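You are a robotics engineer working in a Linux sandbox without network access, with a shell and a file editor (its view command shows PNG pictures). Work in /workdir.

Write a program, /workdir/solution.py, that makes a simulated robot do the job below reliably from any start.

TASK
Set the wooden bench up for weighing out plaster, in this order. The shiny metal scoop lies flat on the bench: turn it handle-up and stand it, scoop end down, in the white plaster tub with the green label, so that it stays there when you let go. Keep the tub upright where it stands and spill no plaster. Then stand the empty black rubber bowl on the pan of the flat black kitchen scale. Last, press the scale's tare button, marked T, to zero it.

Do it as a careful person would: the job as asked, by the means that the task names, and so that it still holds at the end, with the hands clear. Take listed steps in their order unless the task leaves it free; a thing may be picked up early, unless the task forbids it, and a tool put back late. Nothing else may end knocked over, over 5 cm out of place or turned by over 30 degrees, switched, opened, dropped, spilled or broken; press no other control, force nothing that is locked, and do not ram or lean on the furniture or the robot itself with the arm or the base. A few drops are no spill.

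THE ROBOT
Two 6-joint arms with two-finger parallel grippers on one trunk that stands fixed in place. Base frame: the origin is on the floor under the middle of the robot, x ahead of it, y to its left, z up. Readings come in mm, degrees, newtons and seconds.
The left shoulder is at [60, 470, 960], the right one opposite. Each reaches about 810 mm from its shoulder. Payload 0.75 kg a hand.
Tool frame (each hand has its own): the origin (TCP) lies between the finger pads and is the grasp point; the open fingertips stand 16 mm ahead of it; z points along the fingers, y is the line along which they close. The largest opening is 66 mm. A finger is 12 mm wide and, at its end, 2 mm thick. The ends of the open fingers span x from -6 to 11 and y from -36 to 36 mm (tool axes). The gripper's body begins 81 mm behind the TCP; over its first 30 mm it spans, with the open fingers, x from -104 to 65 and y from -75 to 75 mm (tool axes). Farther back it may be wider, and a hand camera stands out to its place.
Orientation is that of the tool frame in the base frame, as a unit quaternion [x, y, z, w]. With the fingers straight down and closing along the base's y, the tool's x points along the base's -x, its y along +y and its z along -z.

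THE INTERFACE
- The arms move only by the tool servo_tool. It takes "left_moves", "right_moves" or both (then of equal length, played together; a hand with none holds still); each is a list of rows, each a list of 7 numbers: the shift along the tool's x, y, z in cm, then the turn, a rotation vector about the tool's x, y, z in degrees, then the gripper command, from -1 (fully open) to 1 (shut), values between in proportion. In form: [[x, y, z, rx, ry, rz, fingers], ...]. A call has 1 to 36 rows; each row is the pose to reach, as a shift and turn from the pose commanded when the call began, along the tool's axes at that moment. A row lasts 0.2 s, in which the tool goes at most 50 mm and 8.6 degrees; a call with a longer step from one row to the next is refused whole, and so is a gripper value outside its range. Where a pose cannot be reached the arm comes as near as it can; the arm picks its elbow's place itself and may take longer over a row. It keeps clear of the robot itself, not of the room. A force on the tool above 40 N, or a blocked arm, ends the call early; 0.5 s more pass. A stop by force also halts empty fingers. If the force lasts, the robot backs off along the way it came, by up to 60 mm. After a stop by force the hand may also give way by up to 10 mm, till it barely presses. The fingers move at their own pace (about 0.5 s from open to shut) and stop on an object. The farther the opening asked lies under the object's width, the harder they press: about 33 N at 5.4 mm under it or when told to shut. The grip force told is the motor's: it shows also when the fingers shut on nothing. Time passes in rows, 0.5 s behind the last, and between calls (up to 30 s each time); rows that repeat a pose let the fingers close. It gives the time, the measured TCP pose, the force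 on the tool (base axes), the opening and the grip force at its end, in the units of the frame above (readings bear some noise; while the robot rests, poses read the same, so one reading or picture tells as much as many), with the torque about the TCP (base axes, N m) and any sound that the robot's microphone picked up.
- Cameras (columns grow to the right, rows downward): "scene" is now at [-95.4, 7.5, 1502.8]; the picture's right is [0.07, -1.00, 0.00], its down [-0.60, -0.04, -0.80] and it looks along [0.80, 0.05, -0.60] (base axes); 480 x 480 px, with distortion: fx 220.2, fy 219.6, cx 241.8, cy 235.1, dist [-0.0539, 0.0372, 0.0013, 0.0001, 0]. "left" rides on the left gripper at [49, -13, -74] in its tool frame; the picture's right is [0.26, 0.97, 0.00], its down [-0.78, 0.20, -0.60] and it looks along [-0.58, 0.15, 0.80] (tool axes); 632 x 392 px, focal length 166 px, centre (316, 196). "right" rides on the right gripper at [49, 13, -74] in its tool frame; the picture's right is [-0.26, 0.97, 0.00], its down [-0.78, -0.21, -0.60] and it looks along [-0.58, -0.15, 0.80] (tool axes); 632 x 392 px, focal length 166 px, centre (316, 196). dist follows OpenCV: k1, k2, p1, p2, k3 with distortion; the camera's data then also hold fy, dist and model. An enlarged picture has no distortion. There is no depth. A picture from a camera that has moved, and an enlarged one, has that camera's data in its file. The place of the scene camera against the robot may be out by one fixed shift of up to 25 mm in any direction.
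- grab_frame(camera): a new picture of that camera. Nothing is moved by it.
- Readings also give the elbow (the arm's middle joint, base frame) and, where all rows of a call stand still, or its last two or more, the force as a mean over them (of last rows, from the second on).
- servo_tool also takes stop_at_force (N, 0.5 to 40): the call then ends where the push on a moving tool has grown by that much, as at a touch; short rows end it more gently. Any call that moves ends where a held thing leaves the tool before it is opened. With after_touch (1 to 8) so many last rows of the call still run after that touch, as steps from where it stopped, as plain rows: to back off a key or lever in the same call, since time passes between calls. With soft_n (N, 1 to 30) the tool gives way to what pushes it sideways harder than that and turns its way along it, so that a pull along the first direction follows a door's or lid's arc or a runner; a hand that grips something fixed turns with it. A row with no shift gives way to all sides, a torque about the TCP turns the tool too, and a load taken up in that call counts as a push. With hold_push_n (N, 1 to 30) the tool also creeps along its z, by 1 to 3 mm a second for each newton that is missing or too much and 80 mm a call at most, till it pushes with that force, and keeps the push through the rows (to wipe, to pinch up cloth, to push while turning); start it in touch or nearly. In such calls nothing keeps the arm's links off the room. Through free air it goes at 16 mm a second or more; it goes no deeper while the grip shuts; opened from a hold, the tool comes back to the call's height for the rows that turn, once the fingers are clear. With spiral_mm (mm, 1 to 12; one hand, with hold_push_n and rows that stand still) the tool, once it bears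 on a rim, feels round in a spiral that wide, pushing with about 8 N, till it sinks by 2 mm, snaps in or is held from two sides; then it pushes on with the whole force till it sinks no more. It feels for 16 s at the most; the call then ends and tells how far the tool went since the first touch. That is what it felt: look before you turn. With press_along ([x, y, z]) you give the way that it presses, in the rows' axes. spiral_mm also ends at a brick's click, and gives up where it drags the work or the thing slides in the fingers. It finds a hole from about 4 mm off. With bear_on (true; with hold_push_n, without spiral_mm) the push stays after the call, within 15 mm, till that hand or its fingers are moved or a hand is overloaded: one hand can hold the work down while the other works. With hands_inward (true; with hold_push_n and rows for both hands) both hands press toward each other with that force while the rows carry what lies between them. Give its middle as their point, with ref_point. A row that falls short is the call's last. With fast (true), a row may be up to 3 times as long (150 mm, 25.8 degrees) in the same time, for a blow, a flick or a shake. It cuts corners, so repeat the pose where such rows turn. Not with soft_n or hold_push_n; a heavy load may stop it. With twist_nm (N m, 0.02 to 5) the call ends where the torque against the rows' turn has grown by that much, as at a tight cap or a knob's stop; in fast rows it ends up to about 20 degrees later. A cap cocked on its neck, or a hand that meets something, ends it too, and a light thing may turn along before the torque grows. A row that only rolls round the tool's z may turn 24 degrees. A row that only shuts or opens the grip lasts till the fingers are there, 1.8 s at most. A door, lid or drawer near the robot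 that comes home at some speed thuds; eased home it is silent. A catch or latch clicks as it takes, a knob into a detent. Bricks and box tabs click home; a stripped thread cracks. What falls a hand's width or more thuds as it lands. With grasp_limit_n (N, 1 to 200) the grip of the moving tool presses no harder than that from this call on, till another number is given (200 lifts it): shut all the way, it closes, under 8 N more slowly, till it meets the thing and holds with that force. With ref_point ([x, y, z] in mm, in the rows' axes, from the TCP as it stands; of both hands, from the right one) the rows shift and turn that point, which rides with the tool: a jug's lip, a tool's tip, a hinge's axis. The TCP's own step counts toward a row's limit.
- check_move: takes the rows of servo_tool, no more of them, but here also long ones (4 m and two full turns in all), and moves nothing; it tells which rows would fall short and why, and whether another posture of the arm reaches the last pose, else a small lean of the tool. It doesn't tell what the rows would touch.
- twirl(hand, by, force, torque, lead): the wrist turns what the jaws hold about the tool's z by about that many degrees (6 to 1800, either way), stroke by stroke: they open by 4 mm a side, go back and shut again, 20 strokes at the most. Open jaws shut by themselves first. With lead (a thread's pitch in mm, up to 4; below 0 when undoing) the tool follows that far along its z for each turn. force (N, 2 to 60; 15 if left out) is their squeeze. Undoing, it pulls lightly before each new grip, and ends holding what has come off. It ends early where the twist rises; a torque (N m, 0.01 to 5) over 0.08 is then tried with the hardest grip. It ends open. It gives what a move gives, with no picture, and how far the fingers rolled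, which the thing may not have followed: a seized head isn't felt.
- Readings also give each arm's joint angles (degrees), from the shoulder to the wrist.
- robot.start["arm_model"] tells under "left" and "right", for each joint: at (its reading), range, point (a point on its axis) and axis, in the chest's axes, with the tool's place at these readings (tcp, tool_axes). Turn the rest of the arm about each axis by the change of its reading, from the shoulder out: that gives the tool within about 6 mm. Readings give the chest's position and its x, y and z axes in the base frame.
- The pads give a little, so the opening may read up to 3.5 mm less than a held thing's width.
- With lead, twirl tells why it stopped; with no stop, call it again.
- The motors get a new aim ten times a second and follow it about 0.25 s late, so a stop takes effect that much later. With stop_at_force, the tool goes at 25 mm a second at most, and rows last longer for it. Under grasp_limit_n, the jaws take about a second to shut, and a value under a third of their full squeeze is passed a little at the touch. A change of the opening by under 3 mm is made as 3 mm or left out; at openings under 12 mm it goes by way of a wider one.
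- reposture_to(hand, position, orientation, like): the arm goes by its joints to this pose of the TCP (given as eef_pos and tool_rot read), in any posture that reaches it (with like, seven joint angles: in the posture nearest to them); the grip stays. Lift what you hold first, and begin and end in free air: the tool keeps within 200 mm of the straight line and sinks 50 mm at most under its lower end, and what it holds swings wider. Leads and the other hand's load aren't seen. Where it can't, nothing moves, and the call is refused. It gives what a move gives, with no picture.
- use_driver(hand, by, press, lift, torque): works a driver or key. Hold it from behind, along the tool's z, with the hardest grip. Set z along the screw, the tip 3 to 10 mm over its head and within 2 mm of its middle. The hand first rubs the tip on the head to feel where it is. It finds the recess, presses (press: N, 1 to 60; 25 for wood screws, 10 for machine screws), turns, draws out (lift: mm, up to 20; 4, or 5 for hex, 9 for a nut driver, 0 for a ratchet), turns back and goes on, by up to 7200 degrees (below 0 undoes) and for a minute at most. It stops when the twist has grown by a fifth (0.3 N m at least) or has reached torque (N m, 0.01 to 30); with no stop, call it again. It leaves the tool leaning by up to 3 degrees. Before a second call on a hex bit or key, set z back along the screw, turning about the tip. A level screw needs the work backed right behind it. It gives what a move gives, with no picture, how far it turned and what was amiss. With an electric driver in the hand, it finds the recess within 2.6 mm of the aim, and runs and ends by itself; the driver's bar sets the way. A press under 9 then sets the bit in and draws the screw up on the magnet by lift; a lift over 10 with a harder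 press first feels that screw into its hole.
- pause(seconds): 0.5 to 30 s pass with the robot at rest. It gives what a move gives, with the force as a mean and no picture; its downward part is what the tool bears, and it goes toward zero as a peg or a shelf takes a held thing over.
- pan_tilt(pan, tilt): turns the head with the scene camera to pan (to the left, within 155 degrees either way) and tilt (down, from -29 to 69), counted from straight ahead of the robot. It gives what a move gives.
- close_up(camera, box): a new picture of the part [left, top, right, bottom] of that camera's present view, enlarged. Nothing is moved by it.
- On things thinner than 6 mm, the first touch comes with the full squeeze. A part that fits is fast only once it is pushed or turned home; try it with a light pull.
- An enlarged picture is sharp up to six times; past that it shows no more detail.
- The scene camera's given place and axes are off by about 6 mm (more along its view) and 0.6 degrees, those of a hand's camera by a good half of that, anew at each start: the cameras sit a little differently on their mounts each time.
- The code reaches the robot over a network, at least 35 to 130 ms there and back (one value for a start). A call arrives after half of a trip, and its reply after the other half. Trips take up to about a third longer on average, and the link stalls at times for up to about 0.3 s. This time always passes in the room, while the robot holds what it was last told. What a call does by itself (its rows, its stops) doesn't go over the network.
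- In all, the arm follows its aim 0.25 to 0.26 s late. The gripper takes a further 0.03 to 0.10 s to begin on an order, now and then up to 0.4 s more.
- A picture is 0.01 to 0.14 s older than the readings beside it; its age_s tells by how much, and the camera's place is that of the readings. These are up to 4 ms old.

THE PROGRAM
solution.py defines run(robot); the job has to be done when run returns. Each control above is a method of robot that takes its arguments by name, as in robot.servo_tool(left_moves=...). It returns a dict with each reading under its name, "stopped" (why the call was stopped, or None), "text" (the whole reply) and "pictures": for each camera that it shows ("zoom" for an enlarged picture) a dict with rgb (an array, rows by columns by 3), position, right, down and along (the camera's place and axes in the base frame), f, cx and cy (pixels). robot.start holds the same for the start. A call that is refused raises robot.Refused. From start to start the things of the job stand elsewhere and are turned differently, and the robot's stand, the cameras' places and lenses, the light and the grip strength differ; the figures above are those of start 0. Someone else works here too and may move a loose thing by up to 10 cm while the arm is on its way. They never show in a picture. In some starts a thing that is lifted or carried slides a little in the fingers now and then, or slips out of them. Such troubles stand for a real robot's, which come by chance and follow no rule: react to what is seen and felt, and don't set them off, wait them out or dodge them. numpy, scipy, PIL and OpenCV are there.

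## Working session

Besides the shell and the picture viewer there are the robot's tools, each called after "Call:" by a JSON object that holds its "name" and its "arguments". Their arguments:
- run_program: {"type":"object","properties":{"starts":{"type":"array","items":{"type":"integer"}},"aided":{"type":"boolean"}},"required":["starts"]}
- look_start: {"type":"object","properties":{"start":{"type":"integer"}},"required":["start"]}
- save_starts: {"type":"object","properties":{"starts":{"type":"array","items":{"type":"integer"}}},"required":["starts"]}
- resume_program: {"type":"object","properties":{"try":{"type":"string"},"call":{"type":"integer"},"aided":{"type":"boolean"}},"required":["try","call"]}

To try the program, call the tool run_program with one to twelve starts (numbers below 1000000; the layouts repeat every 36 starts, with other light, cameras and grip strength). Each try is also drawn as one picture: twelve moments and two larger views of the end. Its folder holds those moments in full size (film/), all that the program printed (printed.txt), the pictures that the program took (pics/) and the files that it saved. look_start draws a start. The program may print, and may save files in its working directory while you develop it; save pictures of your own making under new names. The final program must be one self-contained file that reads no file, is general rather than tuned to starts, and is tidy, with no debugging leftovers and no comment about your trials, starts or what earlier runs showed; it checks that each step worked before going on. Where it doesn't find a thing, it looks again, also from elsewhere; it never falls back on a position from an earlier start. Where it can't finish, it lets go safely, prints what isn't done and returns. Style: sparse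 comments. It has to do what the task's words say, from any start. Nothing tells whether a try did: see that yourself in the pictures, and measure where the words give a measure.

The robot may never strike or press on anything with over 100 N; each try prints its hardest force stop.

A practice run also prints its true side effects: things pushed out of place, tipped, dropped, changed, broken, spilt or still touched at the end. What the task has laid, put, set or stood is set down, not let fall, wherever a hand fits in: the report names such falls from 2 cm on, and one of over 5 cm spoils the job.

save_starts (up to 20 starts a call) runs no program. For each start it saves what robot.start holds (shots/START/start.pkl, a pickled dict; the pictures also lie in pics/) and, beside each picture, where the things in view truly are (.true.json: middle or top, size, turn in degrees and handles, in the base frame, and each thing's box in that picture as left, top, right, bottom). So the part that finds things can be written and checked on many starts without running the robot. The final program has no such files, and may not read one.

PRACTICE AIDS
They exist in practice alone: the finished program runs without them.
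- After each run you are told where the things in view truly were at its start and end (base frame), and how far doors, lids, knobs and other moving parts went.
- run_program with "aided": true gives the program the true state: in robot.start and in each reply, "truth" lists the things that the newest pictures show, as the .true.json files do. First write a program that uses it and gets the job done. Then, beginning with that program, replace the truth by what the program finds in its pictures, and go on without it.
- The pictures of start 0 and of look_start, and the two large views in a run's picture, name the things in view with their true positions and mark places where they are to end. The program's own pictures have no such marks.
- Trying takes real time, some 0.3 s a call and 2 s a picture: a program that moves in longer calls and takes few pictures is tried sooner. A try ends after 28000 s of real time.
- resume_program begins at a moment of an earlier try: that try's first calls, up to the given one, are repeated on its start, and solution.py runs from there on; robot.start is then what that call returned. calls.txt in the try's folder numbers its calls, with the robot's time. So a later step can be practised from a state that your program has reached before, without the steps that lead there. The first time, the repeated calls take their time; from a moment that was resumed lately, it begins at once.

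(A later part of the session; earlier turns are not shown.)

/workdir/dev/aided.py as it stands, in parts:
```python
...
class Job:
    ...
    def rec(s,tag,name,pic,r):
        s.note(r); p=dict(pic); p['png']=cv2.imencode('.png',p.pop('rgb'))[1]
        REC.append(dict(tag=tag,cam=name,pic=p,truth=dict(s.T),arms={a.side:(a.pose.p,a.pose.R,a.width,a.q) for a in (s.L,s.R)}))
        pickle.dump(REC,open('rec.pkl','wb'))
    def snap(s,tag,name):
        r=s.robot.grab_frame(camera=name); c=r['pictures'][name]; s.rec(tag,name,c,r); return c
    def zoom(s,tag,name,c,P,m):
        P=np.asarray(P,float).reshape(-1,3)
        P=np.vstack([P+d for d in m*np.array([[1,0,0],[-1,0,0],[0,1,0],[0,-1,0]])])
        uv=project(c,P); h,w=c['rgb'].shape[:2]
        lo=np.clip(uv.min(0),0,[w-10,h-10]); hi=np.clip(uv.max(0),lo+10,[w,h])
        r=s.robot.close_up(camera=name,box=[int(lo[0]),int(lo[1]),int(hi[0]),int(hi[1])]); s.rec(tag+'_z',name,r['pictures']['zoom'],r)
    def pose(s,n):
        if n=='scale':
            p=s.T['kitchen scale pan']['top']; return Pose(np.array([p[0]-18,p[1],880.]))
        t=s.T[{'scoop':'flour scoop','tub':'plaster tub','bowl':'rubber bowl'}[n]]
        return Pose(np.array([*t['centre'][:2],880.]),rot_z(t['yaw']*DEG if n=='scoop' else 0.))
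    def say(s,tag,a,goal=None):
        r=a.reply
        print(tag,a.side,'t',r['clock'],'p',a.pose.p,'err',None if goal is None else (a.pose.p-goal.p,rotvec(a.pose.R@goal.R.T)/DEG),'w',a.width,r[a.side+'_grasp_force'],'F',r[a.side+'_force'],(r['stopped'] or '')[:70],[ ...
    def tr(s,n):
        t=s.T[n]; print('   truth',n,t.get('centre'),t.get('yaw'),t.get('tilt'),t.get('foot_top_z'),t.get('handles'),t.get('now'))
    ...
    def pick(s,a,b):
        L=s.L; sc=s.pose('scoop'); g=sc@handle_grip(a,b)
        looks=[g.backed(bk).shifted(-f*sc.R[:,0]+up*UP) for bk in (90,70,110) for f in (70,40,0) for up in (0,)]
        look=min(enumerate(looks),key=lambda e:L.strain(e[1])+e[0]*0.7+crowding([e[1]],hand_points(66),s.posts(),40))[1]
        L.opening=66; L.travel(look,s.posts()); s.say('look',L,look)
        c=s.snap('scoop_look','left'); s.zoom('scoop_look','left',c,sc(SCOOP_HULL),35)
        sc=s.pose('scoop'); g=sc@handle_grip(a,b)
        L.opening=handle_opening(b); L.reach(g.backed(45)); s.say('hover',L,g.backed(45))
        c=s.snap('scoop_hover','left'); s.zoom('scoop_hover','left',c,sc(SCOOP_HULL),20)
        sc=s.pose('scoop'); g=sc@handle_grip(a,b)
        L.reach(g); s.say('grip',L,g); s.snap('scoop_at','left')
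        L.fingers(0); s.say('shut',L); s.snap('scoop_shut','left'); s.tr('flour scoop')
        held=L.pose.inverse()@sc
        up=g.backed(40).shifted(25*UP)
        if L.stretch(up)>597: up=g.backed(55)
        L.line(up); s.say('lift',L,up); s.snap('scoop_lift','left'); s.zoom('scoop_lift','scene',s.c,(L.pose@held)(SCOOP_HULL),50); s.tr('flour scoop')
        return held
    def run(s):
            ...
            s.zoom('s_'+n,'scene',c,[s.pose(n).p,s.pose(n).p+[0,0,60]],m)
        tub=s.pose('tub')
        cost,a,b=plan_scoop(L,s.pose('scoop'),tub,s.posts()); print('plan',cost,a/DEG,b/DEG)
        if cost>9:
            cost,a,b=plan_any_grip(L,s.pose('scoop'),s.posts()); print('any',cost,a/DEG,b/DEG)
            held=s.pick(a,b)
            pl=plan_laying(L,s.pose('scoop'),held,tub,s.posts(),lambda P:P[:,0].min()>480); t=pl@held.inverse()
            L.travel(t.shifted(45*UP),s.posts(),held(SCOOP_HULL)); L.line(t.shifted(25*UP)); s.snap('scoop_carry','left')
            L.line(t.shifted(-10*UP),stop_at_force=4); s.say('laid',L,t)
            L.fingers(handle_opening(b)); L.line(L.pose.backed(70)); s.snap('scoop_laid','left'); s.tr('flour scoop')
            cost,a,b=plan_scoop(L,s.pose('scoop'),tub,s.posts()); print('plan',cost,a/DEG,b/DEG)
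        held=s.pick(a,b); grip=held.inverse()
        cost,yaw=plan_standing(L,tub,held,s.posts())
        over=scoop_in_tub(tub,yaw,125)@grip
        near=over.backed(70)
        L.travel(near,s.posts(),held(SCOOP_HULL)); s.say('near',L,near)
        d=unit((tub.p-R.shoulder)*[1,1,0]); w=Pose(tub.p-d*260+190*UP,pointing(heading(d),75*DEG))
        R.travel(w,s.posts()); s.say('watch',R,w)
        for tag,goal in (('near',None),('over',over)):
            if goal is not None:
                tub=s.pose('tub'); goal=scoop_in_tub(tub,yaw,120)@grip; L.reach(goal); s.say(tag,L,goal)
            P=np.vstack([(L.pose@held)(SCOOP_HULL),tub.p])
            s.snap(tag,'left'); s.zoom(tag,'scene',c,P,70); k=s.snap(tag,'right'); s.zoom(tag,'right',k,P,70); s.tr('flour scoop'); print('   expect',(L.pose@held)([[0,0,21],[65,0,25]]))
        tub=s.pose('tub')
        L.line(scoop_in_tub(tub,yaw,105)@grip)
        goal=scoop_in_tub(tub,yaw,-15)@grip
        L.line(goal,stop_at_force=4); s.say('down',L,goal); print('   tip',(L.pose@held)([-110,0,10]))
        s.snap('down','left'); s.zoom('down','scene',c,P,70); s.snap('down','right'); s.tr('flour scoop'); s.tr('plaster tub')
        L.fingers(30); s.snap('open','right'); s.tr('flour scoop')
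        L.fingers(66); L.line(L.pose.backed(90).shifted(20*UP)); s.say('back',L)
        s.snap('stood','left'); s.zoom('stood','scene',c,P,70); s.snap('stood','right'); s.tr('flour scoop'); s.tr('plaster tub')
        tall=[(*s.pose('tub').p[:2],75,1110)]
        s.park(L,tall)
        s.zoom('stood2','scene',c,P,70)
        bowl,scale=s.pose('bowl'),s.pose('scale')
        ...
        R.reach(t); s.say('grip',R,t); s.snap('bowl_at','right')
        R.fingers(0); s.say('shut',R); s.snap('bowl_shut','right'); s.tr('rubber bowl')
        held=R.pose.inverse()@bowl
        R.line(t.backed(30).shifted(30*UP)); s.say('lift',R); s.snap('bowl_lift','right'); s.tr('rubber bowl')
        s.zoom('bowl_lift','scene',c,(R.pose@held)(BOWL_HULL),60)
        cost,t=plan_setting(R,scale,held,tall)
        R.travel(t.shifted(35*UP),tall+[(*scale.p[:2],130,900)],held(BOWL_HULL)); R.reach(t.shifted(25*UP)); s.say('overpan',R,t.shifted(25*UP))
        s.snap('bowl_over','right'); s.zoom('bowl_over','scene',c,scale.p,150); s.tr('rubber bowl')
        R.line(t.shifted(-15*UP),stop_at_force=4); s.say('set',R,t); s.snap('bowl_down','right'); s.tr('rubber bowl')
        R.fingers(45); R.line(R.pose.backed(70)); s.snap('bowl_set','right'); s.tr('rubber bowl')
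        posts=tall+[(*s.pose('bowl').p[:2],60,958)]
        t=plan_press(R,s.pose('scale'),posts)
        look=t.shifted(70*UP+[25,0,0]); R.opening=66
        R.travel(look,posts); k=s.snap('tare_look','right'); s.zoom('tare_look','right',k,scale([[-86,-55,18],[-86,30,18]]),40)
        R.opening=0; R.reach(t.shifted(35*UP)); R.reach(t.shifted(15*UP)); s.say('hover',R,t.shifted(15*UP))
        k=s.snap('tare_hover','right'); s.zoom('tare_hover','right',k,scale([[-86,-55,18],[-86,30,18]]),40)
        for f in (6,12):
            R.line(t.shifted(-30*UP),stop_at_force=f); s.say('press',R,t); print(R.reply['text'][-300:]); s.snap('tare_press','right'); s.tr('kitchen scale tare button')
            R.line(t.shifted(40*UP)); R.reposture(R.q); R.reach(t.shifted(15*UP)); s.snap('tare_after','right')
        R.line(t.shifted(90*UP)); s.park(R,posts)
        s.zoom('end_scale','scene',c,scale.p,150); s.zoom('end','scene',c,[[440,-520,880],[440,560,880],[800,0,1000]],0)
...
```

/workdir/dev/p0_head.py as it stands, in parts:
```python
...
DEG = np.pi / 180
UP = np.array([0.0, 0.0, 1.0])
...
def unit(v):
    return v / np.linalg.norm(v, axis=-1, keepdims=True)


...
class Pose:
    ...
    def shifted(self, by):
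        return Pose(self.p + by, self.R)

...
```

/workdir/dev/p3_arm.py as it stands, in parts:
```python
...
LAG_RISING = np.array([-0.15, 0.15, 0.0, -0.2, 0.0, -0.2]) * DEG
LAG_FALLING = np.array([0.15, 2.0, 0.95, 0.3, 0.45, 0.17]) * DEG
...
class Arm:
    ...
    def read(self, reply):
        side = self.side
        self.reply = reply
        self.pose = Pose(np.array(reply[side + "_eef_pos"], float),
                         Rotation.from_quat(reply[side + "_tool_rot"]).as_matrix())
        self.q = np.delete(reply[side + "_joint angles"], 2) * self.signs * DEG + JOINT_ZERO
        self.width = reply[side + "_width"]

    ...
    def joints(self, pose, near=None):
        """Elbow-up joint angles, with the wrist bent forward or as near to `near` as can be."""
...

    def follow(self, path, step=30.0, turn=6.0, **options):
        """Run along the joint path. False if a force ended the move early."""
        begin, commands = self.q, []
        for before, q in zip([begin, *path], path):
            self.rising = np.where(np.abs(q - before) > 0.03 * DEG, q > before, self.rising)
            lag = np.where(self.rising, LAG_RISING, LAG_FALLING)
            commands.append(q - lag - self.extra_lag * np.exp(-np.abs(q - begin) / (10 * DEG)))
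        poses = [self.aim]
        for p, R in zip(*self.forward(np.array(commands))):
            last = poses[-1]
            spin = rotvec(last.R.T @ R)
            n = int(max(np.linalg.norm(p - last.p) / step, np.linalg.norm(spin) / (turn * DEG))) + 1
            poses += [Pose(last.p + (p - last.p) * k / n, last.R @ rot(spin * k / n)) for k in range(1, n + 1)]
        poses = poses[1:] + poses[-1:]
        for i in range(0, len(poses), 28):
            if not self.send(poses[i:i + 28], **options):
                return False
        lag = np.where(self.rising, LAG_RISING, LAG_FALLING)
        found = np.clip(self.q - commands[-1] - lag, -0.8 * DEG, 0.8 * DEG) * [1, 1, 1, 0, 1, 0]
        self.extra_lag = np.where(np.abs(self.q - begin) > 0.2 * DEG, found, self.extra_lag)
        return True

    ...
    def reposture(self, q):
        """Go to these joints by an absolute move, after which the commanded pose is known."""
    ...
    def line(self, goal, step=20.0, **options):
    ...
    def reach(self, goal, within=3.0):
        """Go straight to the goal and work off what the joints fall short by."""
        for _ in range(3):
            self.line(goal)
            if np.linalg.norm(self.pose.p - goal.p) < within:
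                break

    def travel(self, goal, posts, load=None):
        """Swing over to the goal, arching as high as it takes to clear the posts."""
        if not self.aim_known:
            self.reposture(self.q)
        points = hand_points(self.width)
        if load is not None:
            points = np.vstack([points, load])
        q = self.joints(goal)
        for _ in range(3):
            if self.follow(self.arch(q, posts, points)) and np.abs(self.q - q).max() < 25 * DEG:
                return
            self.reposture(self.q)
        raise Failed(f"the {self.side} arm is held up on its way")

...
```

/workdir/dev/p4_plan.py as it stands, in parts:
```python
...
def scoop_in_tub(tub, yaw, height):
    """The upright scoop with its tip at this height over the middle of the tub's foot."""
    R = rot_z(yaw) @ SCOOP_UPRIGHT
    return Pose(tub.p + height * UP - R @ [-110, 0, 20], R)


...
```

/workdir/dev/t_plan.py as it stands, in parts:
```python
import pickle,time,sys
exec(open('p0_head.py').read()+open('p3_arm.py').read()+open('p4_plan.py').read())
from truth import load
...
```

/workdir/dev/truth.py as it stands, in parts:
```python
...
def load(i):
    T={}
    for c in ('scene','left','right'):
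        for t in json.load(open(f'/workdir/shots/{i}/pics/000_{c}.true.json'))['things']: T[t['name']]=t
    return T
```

Call:
{"name": "run_program", "arguments": {"starts": [0], "aided": true}}

```text
start 0: the program ran to its end; ended at 130 s after 106 calls; force stops 0; side effects: none; picture: runs/006_start0/film.png
truly, at the start (base frame, mm): flour scoop middle [579.0, 360.0, 901.0], turned -84.0 degrees; plaster tub middle [688.0, 108.0, 930.0], turned 95.0 degrees; rubber bowl middle [569.0, -101.0, 910.0], turned 83.0 degrees; kitchen scale pan top [578.0, -280.0, 898.0], turned -90.0 degrees; kitchen scale tare button middle [474.0, -335.0, 899.0], slid to -0.0 (shut 0.0, open 2.0); kitchen scale middle [560.0, -280.0, 889.0], turned -90.0 degrees
truly, at the end (base frame, mm): flour scoop middle [664.0, 129.0, 984.0], turned 144.0 degrees; plaster tub middle [687.0, 109.0, 930.0], turned 95.0 degrees; rubber bowl middle [568.0, -279.0, 928.0], turned 34.0 degrees; kitchen scale tare button middle [474.0, -335.0, 899.0], slid to -0.0 (shut 0.0, open 2.0)
truly, parts that move: kitchen scale tare button slides from 0 (shut) to 2 (open) mm: -0 at the start, -0 to 1.8 on the way, -0 at the end; cordless driver chuck turns from 0 (shut) to 360 (open) degrees: -0 at the start, -0 to -0 on the way, -0 at the end; cordless driver trigger slides from 0 (shut) to 8 (open) mm: -0 at the start, -0 to -0 on the way, -0 at the end; cordless driver direction switch turns from 0 (shut) to 90 (open) degrees: 0 at the start, 0 to 0 on the way, 0 at the end; fourth hinge screw slides from 0 (shut) to 10 (open) mm: 0 at the start, 0 to 0 on the way, 0 at the end; third hinge screw slides from 0 (shut) to 10 (open) mm: 0 at the start, 0 to 0 on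 the way, 0 at the end; laser measure key slides from 0 (shut) to 4 (open) mm: -0 at the start, -0 to -0 on the way, -0 at the end
.3, -1.3,  9.9]), array([ 0.7, -1.1, -0.5])) w 66.0 0.1 F [-0.8, 0.1, 3.4]  []
grip right t 88.3 p [514.4 -89.8 923.9] err (array([-1.4,  1.8, -2.1]), array([ 0. ,  0.1, -0.4])) w 45.0 0.0 F [9.6, 5.7, -0.3]  []
shut right t 89.8 p [513.5 -90.  924.5] err None w 2.2 32.9 F [-6.1, -4.8, -0.2]  []
   truth rubber bowl [566.0, -105.0, 910.0] 78.0 0 [880.0, 941.0] None None
lift right t 91.5 p [514.7 -98.2 981.7] err None w 2.2 32.9 F [-1.3, -0.3, -9.6]  []
   truth rubber bowl [567.0, -114.0, 967.0] 78.0 0 [937.0, 998.0] None None
overpan right t 98.9 p [ 545.8 -232.   968.4] err (array([-0.7,  1. ,  0.9]), array([ 0.1, -0.1,  0.1])) w 2.2 33.4 F [3.9, 0.7, 5.6]  []
   truth rubber bowl [570.0, -280.0, 952.0] 33.0 1 [920.0, 984.0] None None
set right t 100.2 p [ 544.4 -232.2  965.6] err (array([-2.1,  0.8, 23.1]), array([-0.4,  0.3,  0.1])) w 2.2 32.9 F [-14.0, -7.3, -6.8] stopped in row 1 (right hand): the force on the tool changed by as muc []
   truth rubber bowl [569.0, -280.0, 949.0] 33.0 2 [917.0, 982.0] None None
   truth rubber bowl [568.0, -279.0, 928.0] 34.0 0 [898.0, 958.0] None None
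hover right t 110.3 p [ 475.5 -334.1  934.2] err (array([-0.9,  0.1,  2.2]), array([ 0.1, -0.7,  0. ])) w 0.0 24.6 F [3.0, 0.5, 6.2]  []
press right t 112.5 p [ 475.9 -334.   914.7] err (array([-0.5,  0.2, -2.3]), array([ 0.4, -0.8,  0. ])) w 0.0 24.8 F [-7.0, -1.9, -1.8] stopped in row 3 (right hand): the force on the tool changed by as muc ['heard: click']
est position: [-0.1, 0.1, 960.1]
chest axes: [[1.0, 0.0, 0.0], [0.0, 1.0, 0.0], [0.0, 0.0, 1.0]]
head pan, tilt: [-0.1, 42.0]
heard: click
stopped in row 3 (right hand): the force on the tool changed by as much as was asked; the commanded pose now lies on the row's line, as far along as the tool got
   truth kitchen scale tare button [474.0, -335.0, 897.0] None None None [[474.0, -335.0, 899.0]] 1.7
press right t 118.4 p [ 476.  -334.4  915.2] err (array([-0.4, -0.2, -1.8]), array([ 0.1, -0.3, -0.2])) w 0.0 25.4 F [-7.2, -2.6, -2.7] stopped in row 3 (right hand): the force on the tool changed by as muc ['heard: click']
est position: [-0.1, 0.1, 960.1]
chest axes: [[1.0, 0.0, 0.0], [0.0, 1.0, 0.0], [0.0, 0.0, 1.0]]
head pan, tilt: [-0.1, 42.0]
heard: click
stopped in row 3 (right hand): the force on the tool changed by as much as was asked; the commanded pose now lies on the row's line, as far along as the tool got
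   truth kitchen scale tare button [474.0, -335.0, 898.0] None None None [[474.0, -335.0, 899.0]] 1.5
```

```bash
cd /workdir; head -c 4500 runs/006_start0/printed.txt; cat > dev/show.py <<'E'
import sys,pickle,cv2,numpy as np
run=sys.argv[1]; cols=int(sys.argv[2]); sc=float(sys.argv[3]); keys=sys.argv[4:]
ims=[]
for rn in run.split(','):
  R=pickle.load(open(f'/workdir/runs/{rn}/rec.pkl','rb'))
  for k in keys:
    for i,r in enumerate(R):
        if k==r['tag'] or k==r['tag']+':'+r['cam'] or k==str(i):
            im=cv2.imdecode(r['pic']['png'],1)[...,::-1].copy(); f=sc*392/im.shape[0]
            im=cv2.resize(im,None,fx=f,fy=f,interpolation=cv2.INTER_AREA)
            cv2.putText(im,f"{rn} {i} {r['tag']} {r['cam']}",(3,13),0,0.42,(0,255,255),1); ims.append(im)
H=max(i.shape[0] for i in ims); W=max(i.shape[1] for i in ims)
rows=(len(ims)+cols-1)//cols; M=np.zeros((rows*H,cols*W,3),np.uint8)
for k,i in enumerate(ims): M[k//cols*H:k//cols*H+i.shape[0],k%cols*W:k%cols*W+i.shape[1]]=i
cv2.imwrite('/workdir/m.png',M)
E
python3 dev/show.py 006_start0 3 0.9 scoop_look scoop_hover scoop_lift over:left over_z:scene over:right down_z down:right stood_z:scene stood:right stood2_z stood:left
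```

```text
plan 1.5203536500931425 0.0 5.0
look left t 14.2 p [573.3 365.2 997.1] err (array([ 3.2, -1.9, -0.2]), array([ 0.2, -0.6,  0.1])) w 66.0 0.0 F [-23.2, 4.2, -7.8]  []
hover left t 16.4 p [580.6 297.4 950.9] err (array([-0.7, -0.5, -1.6]), array([ 0.3,  0.2, -0.1])) w 53.0 0.0 F [-22.1, 7.5, -4.2]  []
grip left t 17.9 p [586.4 299.8 907.7] err (array([1.2, 1.5, 0. ]), array([-0.2, -0.1,  0. ])) w 53.0 0.0 F [2.1, -2.0, 5.1]  []
shut left t 19.6 p [586.2 299.6 906.5] err None w 17.4 32.9 F [-2.4, -1.0, 5.0]  []
   truth flour scoop [579.0, 360.0, 901.0] -84.0 1 [878.0, 923.0] [[586.0, 295.0, 904.0]] None
lift left t 21.9 p [582.8 298.8 967.9] err (array([ 1. ,  0.8, -4.6]), array([0.3, 0.4, 0.1])) w 17.4 33.1 F [21.3, -7.0, -0.3]  []
   truth flour scoop [576.0, 359.0, 961.0] -85.0 2 [937.0, 984.0] [[583.0, 294.0, 966.0]] None
near left t 29.5 p [ 639.1  165.2 1172.3] err (array([-0.8, -2.2, -3.1]), array([0.4, 0.2, 0. ])) w 17.4 33.6 F [2.3, -0.5, 5.1]  []
watch right t 45.3 p [ 495.2  -67.6 1068.1] err (array([-1.5,  0.4, -1.9]), array([-0.6,  0.3, -0.1])) w 66.0 0.0 F [-1.8, 0.7, 4.5]  []
   truth flour scoop [645.0, 162.0, 1107.0] 162.0 91 [997.0, 1217.0] [[642.0, 166.0, 1172.0]] None
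   expect [[ 641.4  160.7 1111.4]
 [ 639.3  163.5 1176.5]]
over left t 49.4 p [ 685.5  114.5 1166.4] err (array([ 0.5,  0.7, -4.4]), array([0.4, 0.5, 0. ])) w 17.4 32.6 F [12.1, -5.0, -0.4]  []
   truth flour scoop [689.0, 110.0, 1107.0] 164.0 91 [997.0, 1217.0] [[686.0, 115.0, 1172.0]] None
   expect [[ 687.4  110.  1105.5]
 [ 685.7  112.8 1170.6]]
down left t 51.8 p [ 685.1  113.7 1150.5] err (array([  0.1,  -0.1, 114.7]), array([ 0.2,  0.3, -0.1])) w 17.4 32.8 F [-12.4, 4.5, -2.6] stopped in row 1 (left hand): the force on the tool changed by as much []
   tip [693.1 100.4 979.6]
   truth flour scoop [689.0, 110.0, 1091.0] 159.0 91 [981.0, 1202.0] [[686.0, 114.0, 1157.0]] None
   truth plaster tub [688.0, 108.0, 930.0] 95.0 0 [880.0, 980.0] None None
   truth flour scoop [664.0, 129.0, 984.0] 144.0 109 [871.0, 1098.0] [[645.0, 147.0, 1044.0]] None
back left t 58.5 p [ 624.1  184.7 1183.1] err None w 66.0 0.0 F [20.8, -8.4, 1.3]  []
   truth flour scoop [664.0, 129.0, 984.0] 144.0 109 [870.0, 1097.0] [[645.0, 146.0, 1044.0]] None
   truth plaster tub [687.0, 109.0, 930.0] 95.0 0 [880.0, 980.0] None None
look right t 82.8 p [ 505.1 -114.3 1022.4] err (array([ 2.3, -1.3,  9.9]), array([ 0.7, -1.1, -0.5])) w 66.0 0.1 F [-0.8, 0.1, 3.4]  []
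grip right t 88.3 p [514.4 -89.8 923.9] err (array([-1.4,  1.8, -2.1]), array([ 0. ,  0.1, -0.4])) w 45.0 0.0 F [9.6, 5.7, -0.3]  []
shut right t 89.8 p [513.5 -90.  924.5] err None w 2.2 32.9 F [-6.1, -4.8, -0.2]  []
   truth rubber bowl [566.0, -105.0, 910.0] 78.0 0 [880.0, 941.0] None None
lift right t 91.5 p [514.7 -98.2 981.7] err None w 2.2 32.9 F [-1.3, -0.3, -9.6]  []
   truth rubber bowl [567.0, -114.0, 967.0] 78.0 0 [937.0, 998.0] None None
overpan right t 98.9 p [ 545.8 -232.   968.4] err (array([-0.7,  1. ,  0.9]), array([ 0.1, -0.1,  0.1])) w 2.2 33.4 F [3.9, 0.7, 5.6]  []
   truth rubber bowl [570.0, -280.0, 952.0] 33.0 1 [920.0, 984.0] None None
set right t 100.2 p [ 544.4 -232.2  965.6] err (array([-2.1,  0.8, 23.1]), array([-0.4,  0.3,  0.1])) w 2.2 32.9 F [-14.0, -7.3, -6.8] stopped in row 1 (right hand): the force on the tool changed by as muc []
   truth rubber bowl [569.0, -280.0, 949.0] 33.0 2 [917.0, 982.0] None None
   truth rubber bowl [568.0, -279.0, 928.0] 34.0 0 [898.0, 958.0] None None
hover right t 110.3 p [ 475.5 -334.1  934.2] err (array([-0.9,  0.1,  2.2]), array([ 0.1, -0.7,  0. ])) w 0.0 24.6 F [3.0, 0.5, 6.2]  []
press right t 112.5 p [ 475.9 -334.   914.7] err (array([-0.5,  0.2, -2.3]), array([ 0.4, -0.8,  0. ])) w 0.0 24.8 F [-7.0, -1.9, -1.8] stopped in row 3 (right hand): the force on the tool changed by as muc ['heard: click']
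est position: [-0.1, 0.1, 960.1]
chest axes: [[1.0, 0.0, 0.0], [0.0, 1.0, 0.0], [0.0, 0.0, 1.0]]
head pan, tilt: [-0.1, 42.0]
heard: click
stopped in row 3 (right hand): the force on the tool changed by as much as was asked; the commanded pose now lies on the row's line, as far along as the tool got
   truth kitchen scale tare button [474.0, -335.0, 897.0] None None None [[474.0, -335.0, 899.0]] 1.7
press right t 118.4 p [ 476.  -334.4  915.2] err (array([-0.4, -0.2, -1.8]), array([ 0.1, -0.3, -0.2])) w 0.0 25.4 F [-7.2, -2.6, -2.7] stopped in row 3 (right hand): the force on the tool changed by as muc ['heard: click']
est position: [-0.
```

View /workdir/m.png

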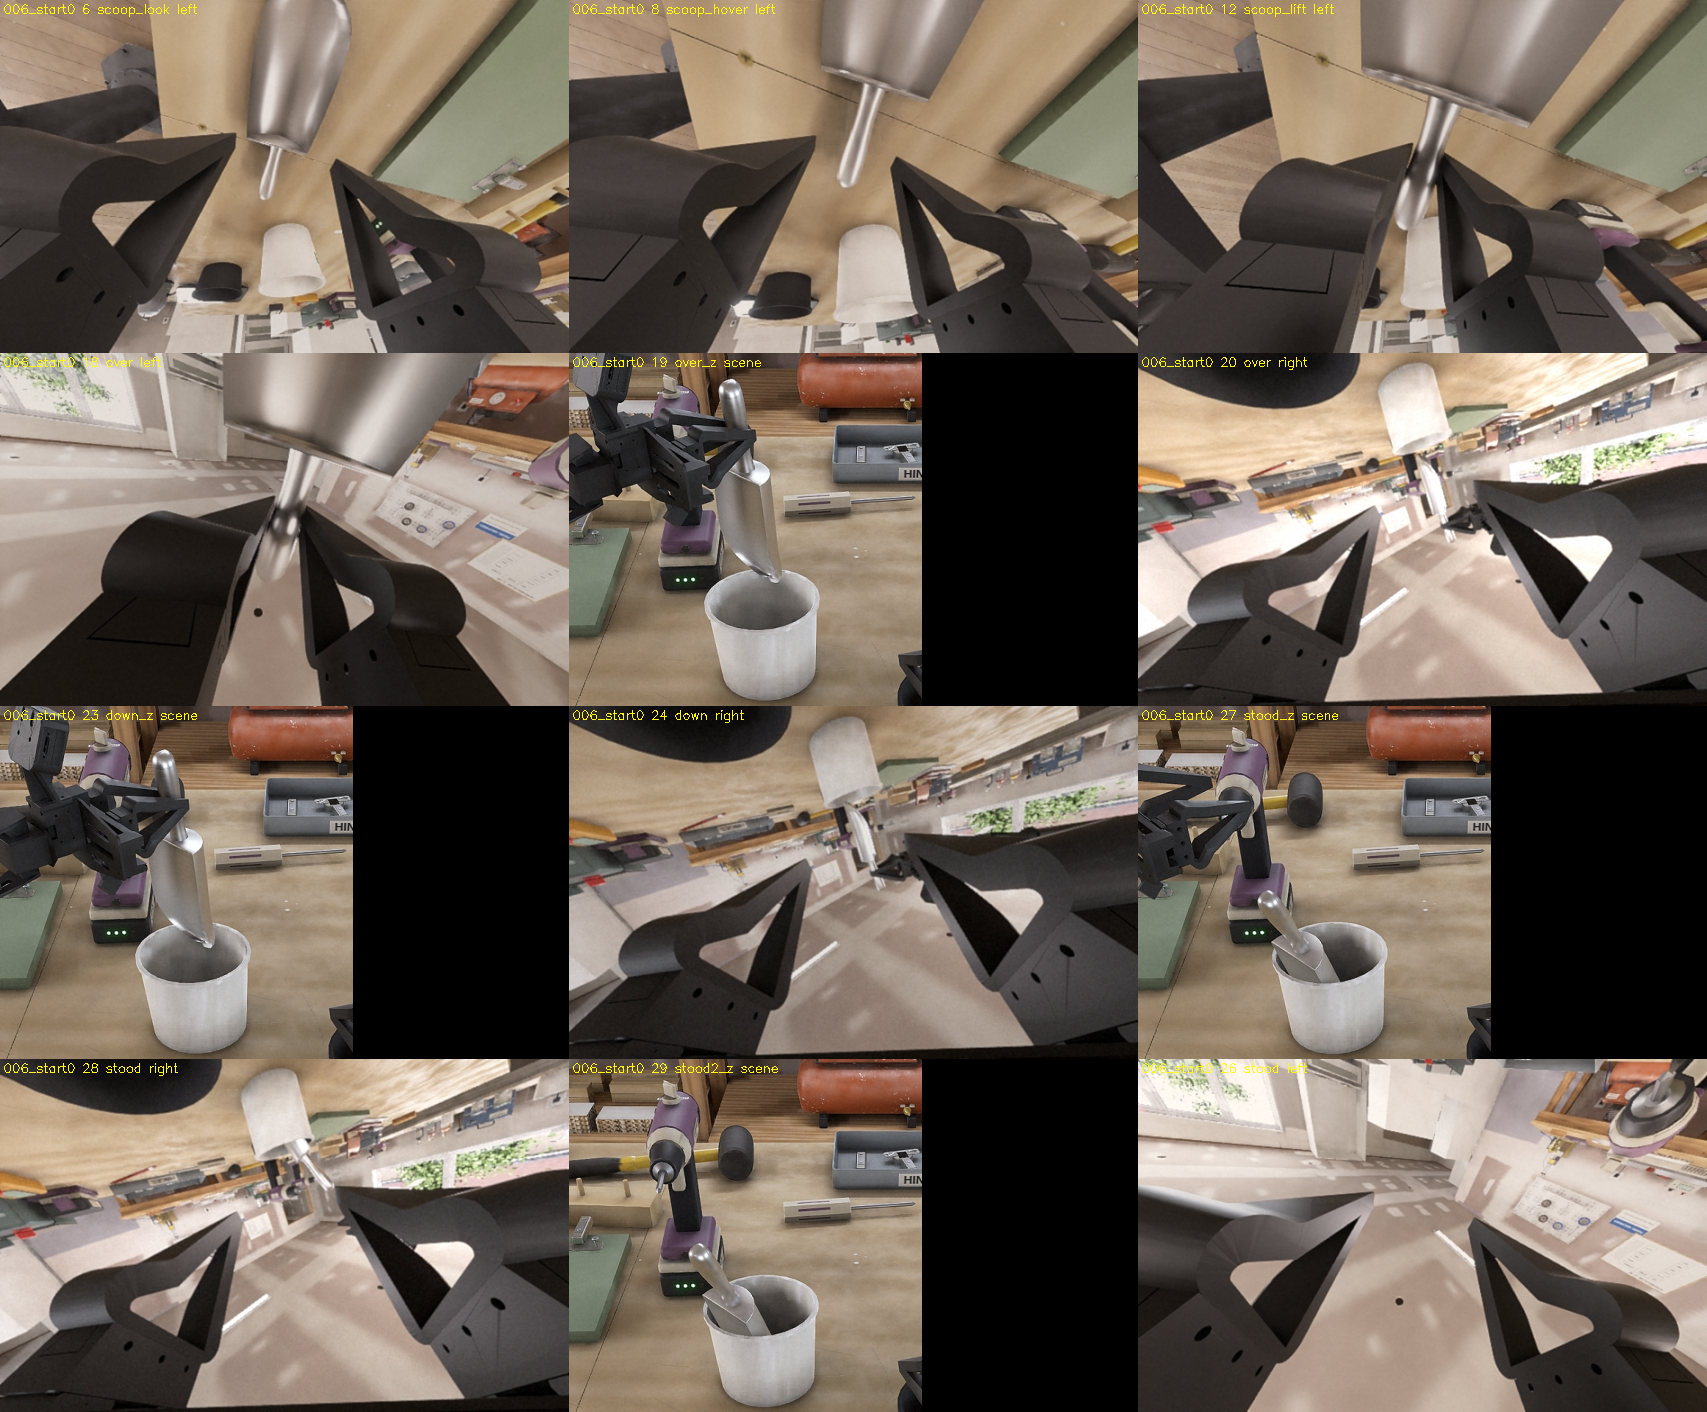

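```bash
cd /workdir; python3 dev/show.py 006_start0 3 0.85 bowl_look bowl_hover bowl_at bowl_shut bowl_lift bowl_lift_z bowl_over bowl_over_z bowl_set tare_look tare_hover tare_after end_scale_z end_z
```

```text
(no output)
```

View /workdir/m.png

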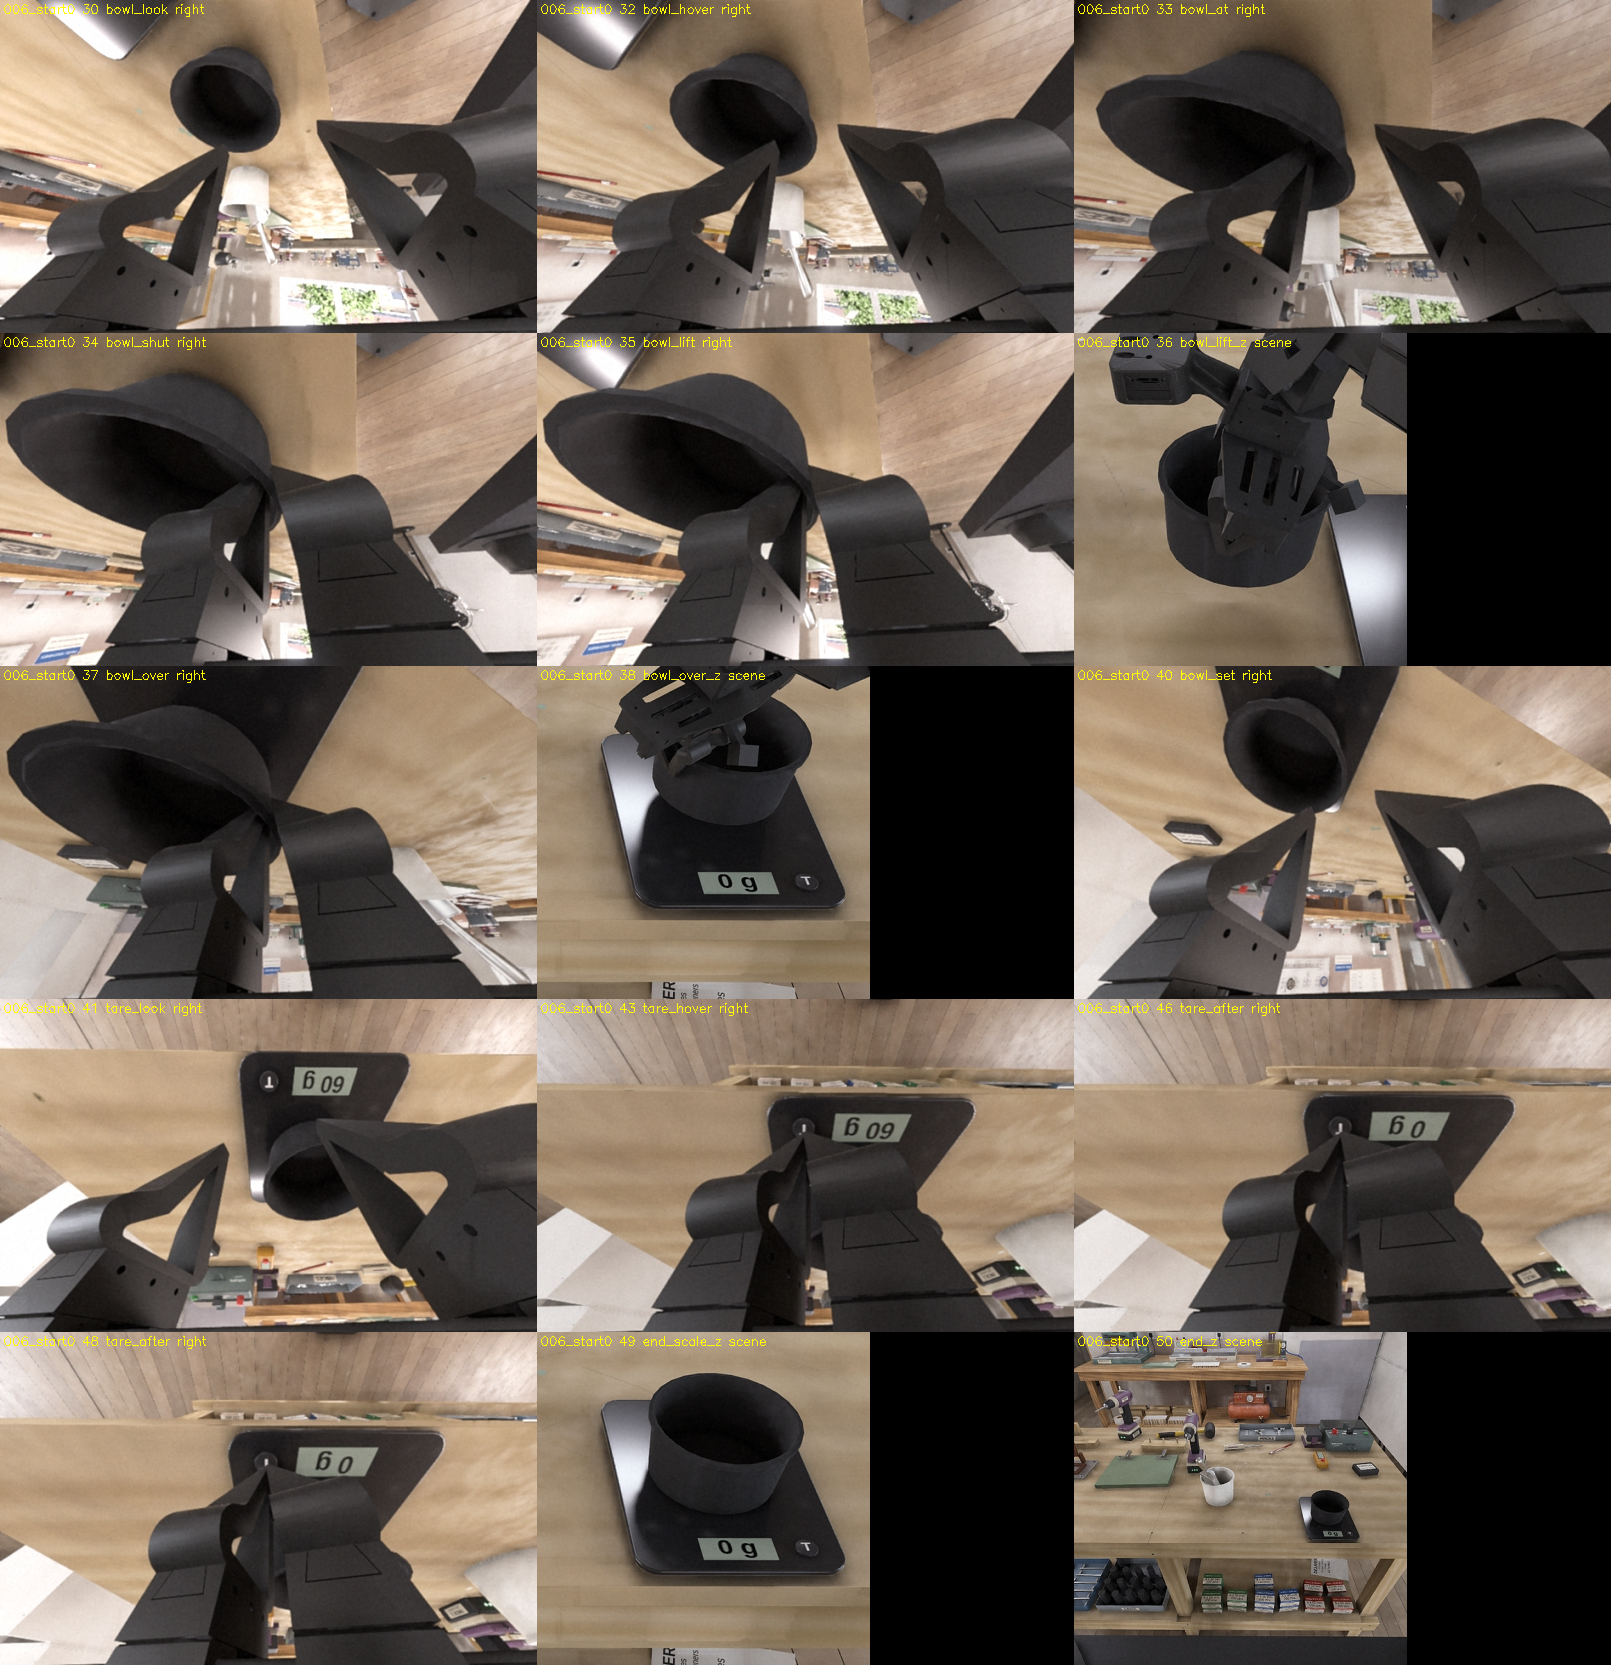

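```bash
cd /workdir/dev; python3 - <<'E'
s=open('p3_arm.py').read()
s=s.replace('''    def follow(self, path, step=30.0, turn=6.0, **options):''','''    def follow(self, path, step=30.0, turn=6.0, free=True, **options):''')
s=s.replace('''        lag = np.where(self.rising, LAG_RISING, LAG_FALLING)
        found = np.clip(self.q - commands[-1] - lag, -0.8 * DEG, 0.8 * DEG) * [1, 1, 1, 0, 1, 0]
        self.extra_lag = np.where(np.abs(self.q - begin) > 0.2 * DEG, found, self.extra_lag)
        return True
''','''        if free:
            found = np.clip(self.q - commands[-1] - lag, -0.8 * DEG, 0.8 * DEG) * [1, 1, 1, 0, 1, 0]
            self.extra_lag = np.where(np.abs(self.q - begin) > 0.2 * DEG, found, self.extra_lag)
        return True
''')
s=s.replace('''    def travel(self, goal''','''    def feel(self, goal, beyond, step=6.0, lag=7.0):
        """Creep to the goal and on, till the soft arm lags behind. Tells if it met something."""
        way = unit(goal.p - self.pose.p)
        length = np.linalg.norm(goal.p - self.pose.p)
        for along in np.arange(step - length, beyond + step / 2, step):
            target = goal.shifted(along * way)
            moved = self.follow([self.joints(target, self.q)], step=4.0, free=False)
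            print('      feel', round(along), target.p - self.pose.p, self.reply[self.side + "_force"])
            if not moved or (target.p - self.pose.p) @ way > lag:
                return True
        return False

    def travel(self, goal''')
open('p3_arm.py','w').write(s)
s=open('aided.py').read()
s=s.replace("L.line(t.shifted(-10*UP),stop_at_force=4)","L.feel(t,25)")
s=s.replace('''        L.line(scoop_in_tub(tub,yaw,105)@grip)
        goal=scoop_in_tub(tub,yaw,-15)@grip
        L.line(goal,stop_at_force=4)''','''        L.feel(scoop_in_tub(tub,yaw,80)@grip,0,step=10); L.line(scoop_in_tub(tub,yaw,30)@grip)
        goal=scoop_in_tub(tub,yaw,4)@grip
        L.feel(goal,25)''')
s=s.replace("R.line(t.shifted(-15*UP),stop_at_force=4)","R.feel(t,25)")
s=s.replace('''        for f in (6,12):
            R.line(t.shifted(-30*UP),stop_at_force=f); s.say('press',R,t); print(R.reply['text'][-300:]); s.snap('tare_press','right'); s.tr('kitchen scale tare button')
            R.line(t.shifted(40*UP)); R.reposture(R.q); R.reach(t.shifted(15*UP)); s.snap('tare_after','right')
''','''        for f in range(-5,50,5):
            R.follow([R.joints(t.shifted(-f*UP),R.q)],free=False); s.say('press %d'%f,R,t)
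            if 'click' in R.reply['text']: break
        s.snap('tare_press','right'); s.tr('kitchen scale tare button')
        R.line(t.shifted(25*UP)); s.snap('tare_after','right')
''')
s=s.replace("s.zoom('scoop_lift','scene'","s.zoom('scoop_lift','scene'")
open('aided.py','w').write(s)
E
cat p0_head.py p3_arm.py p4_plan.py aided.py > ../solution.py
```

```text
(no output)
```

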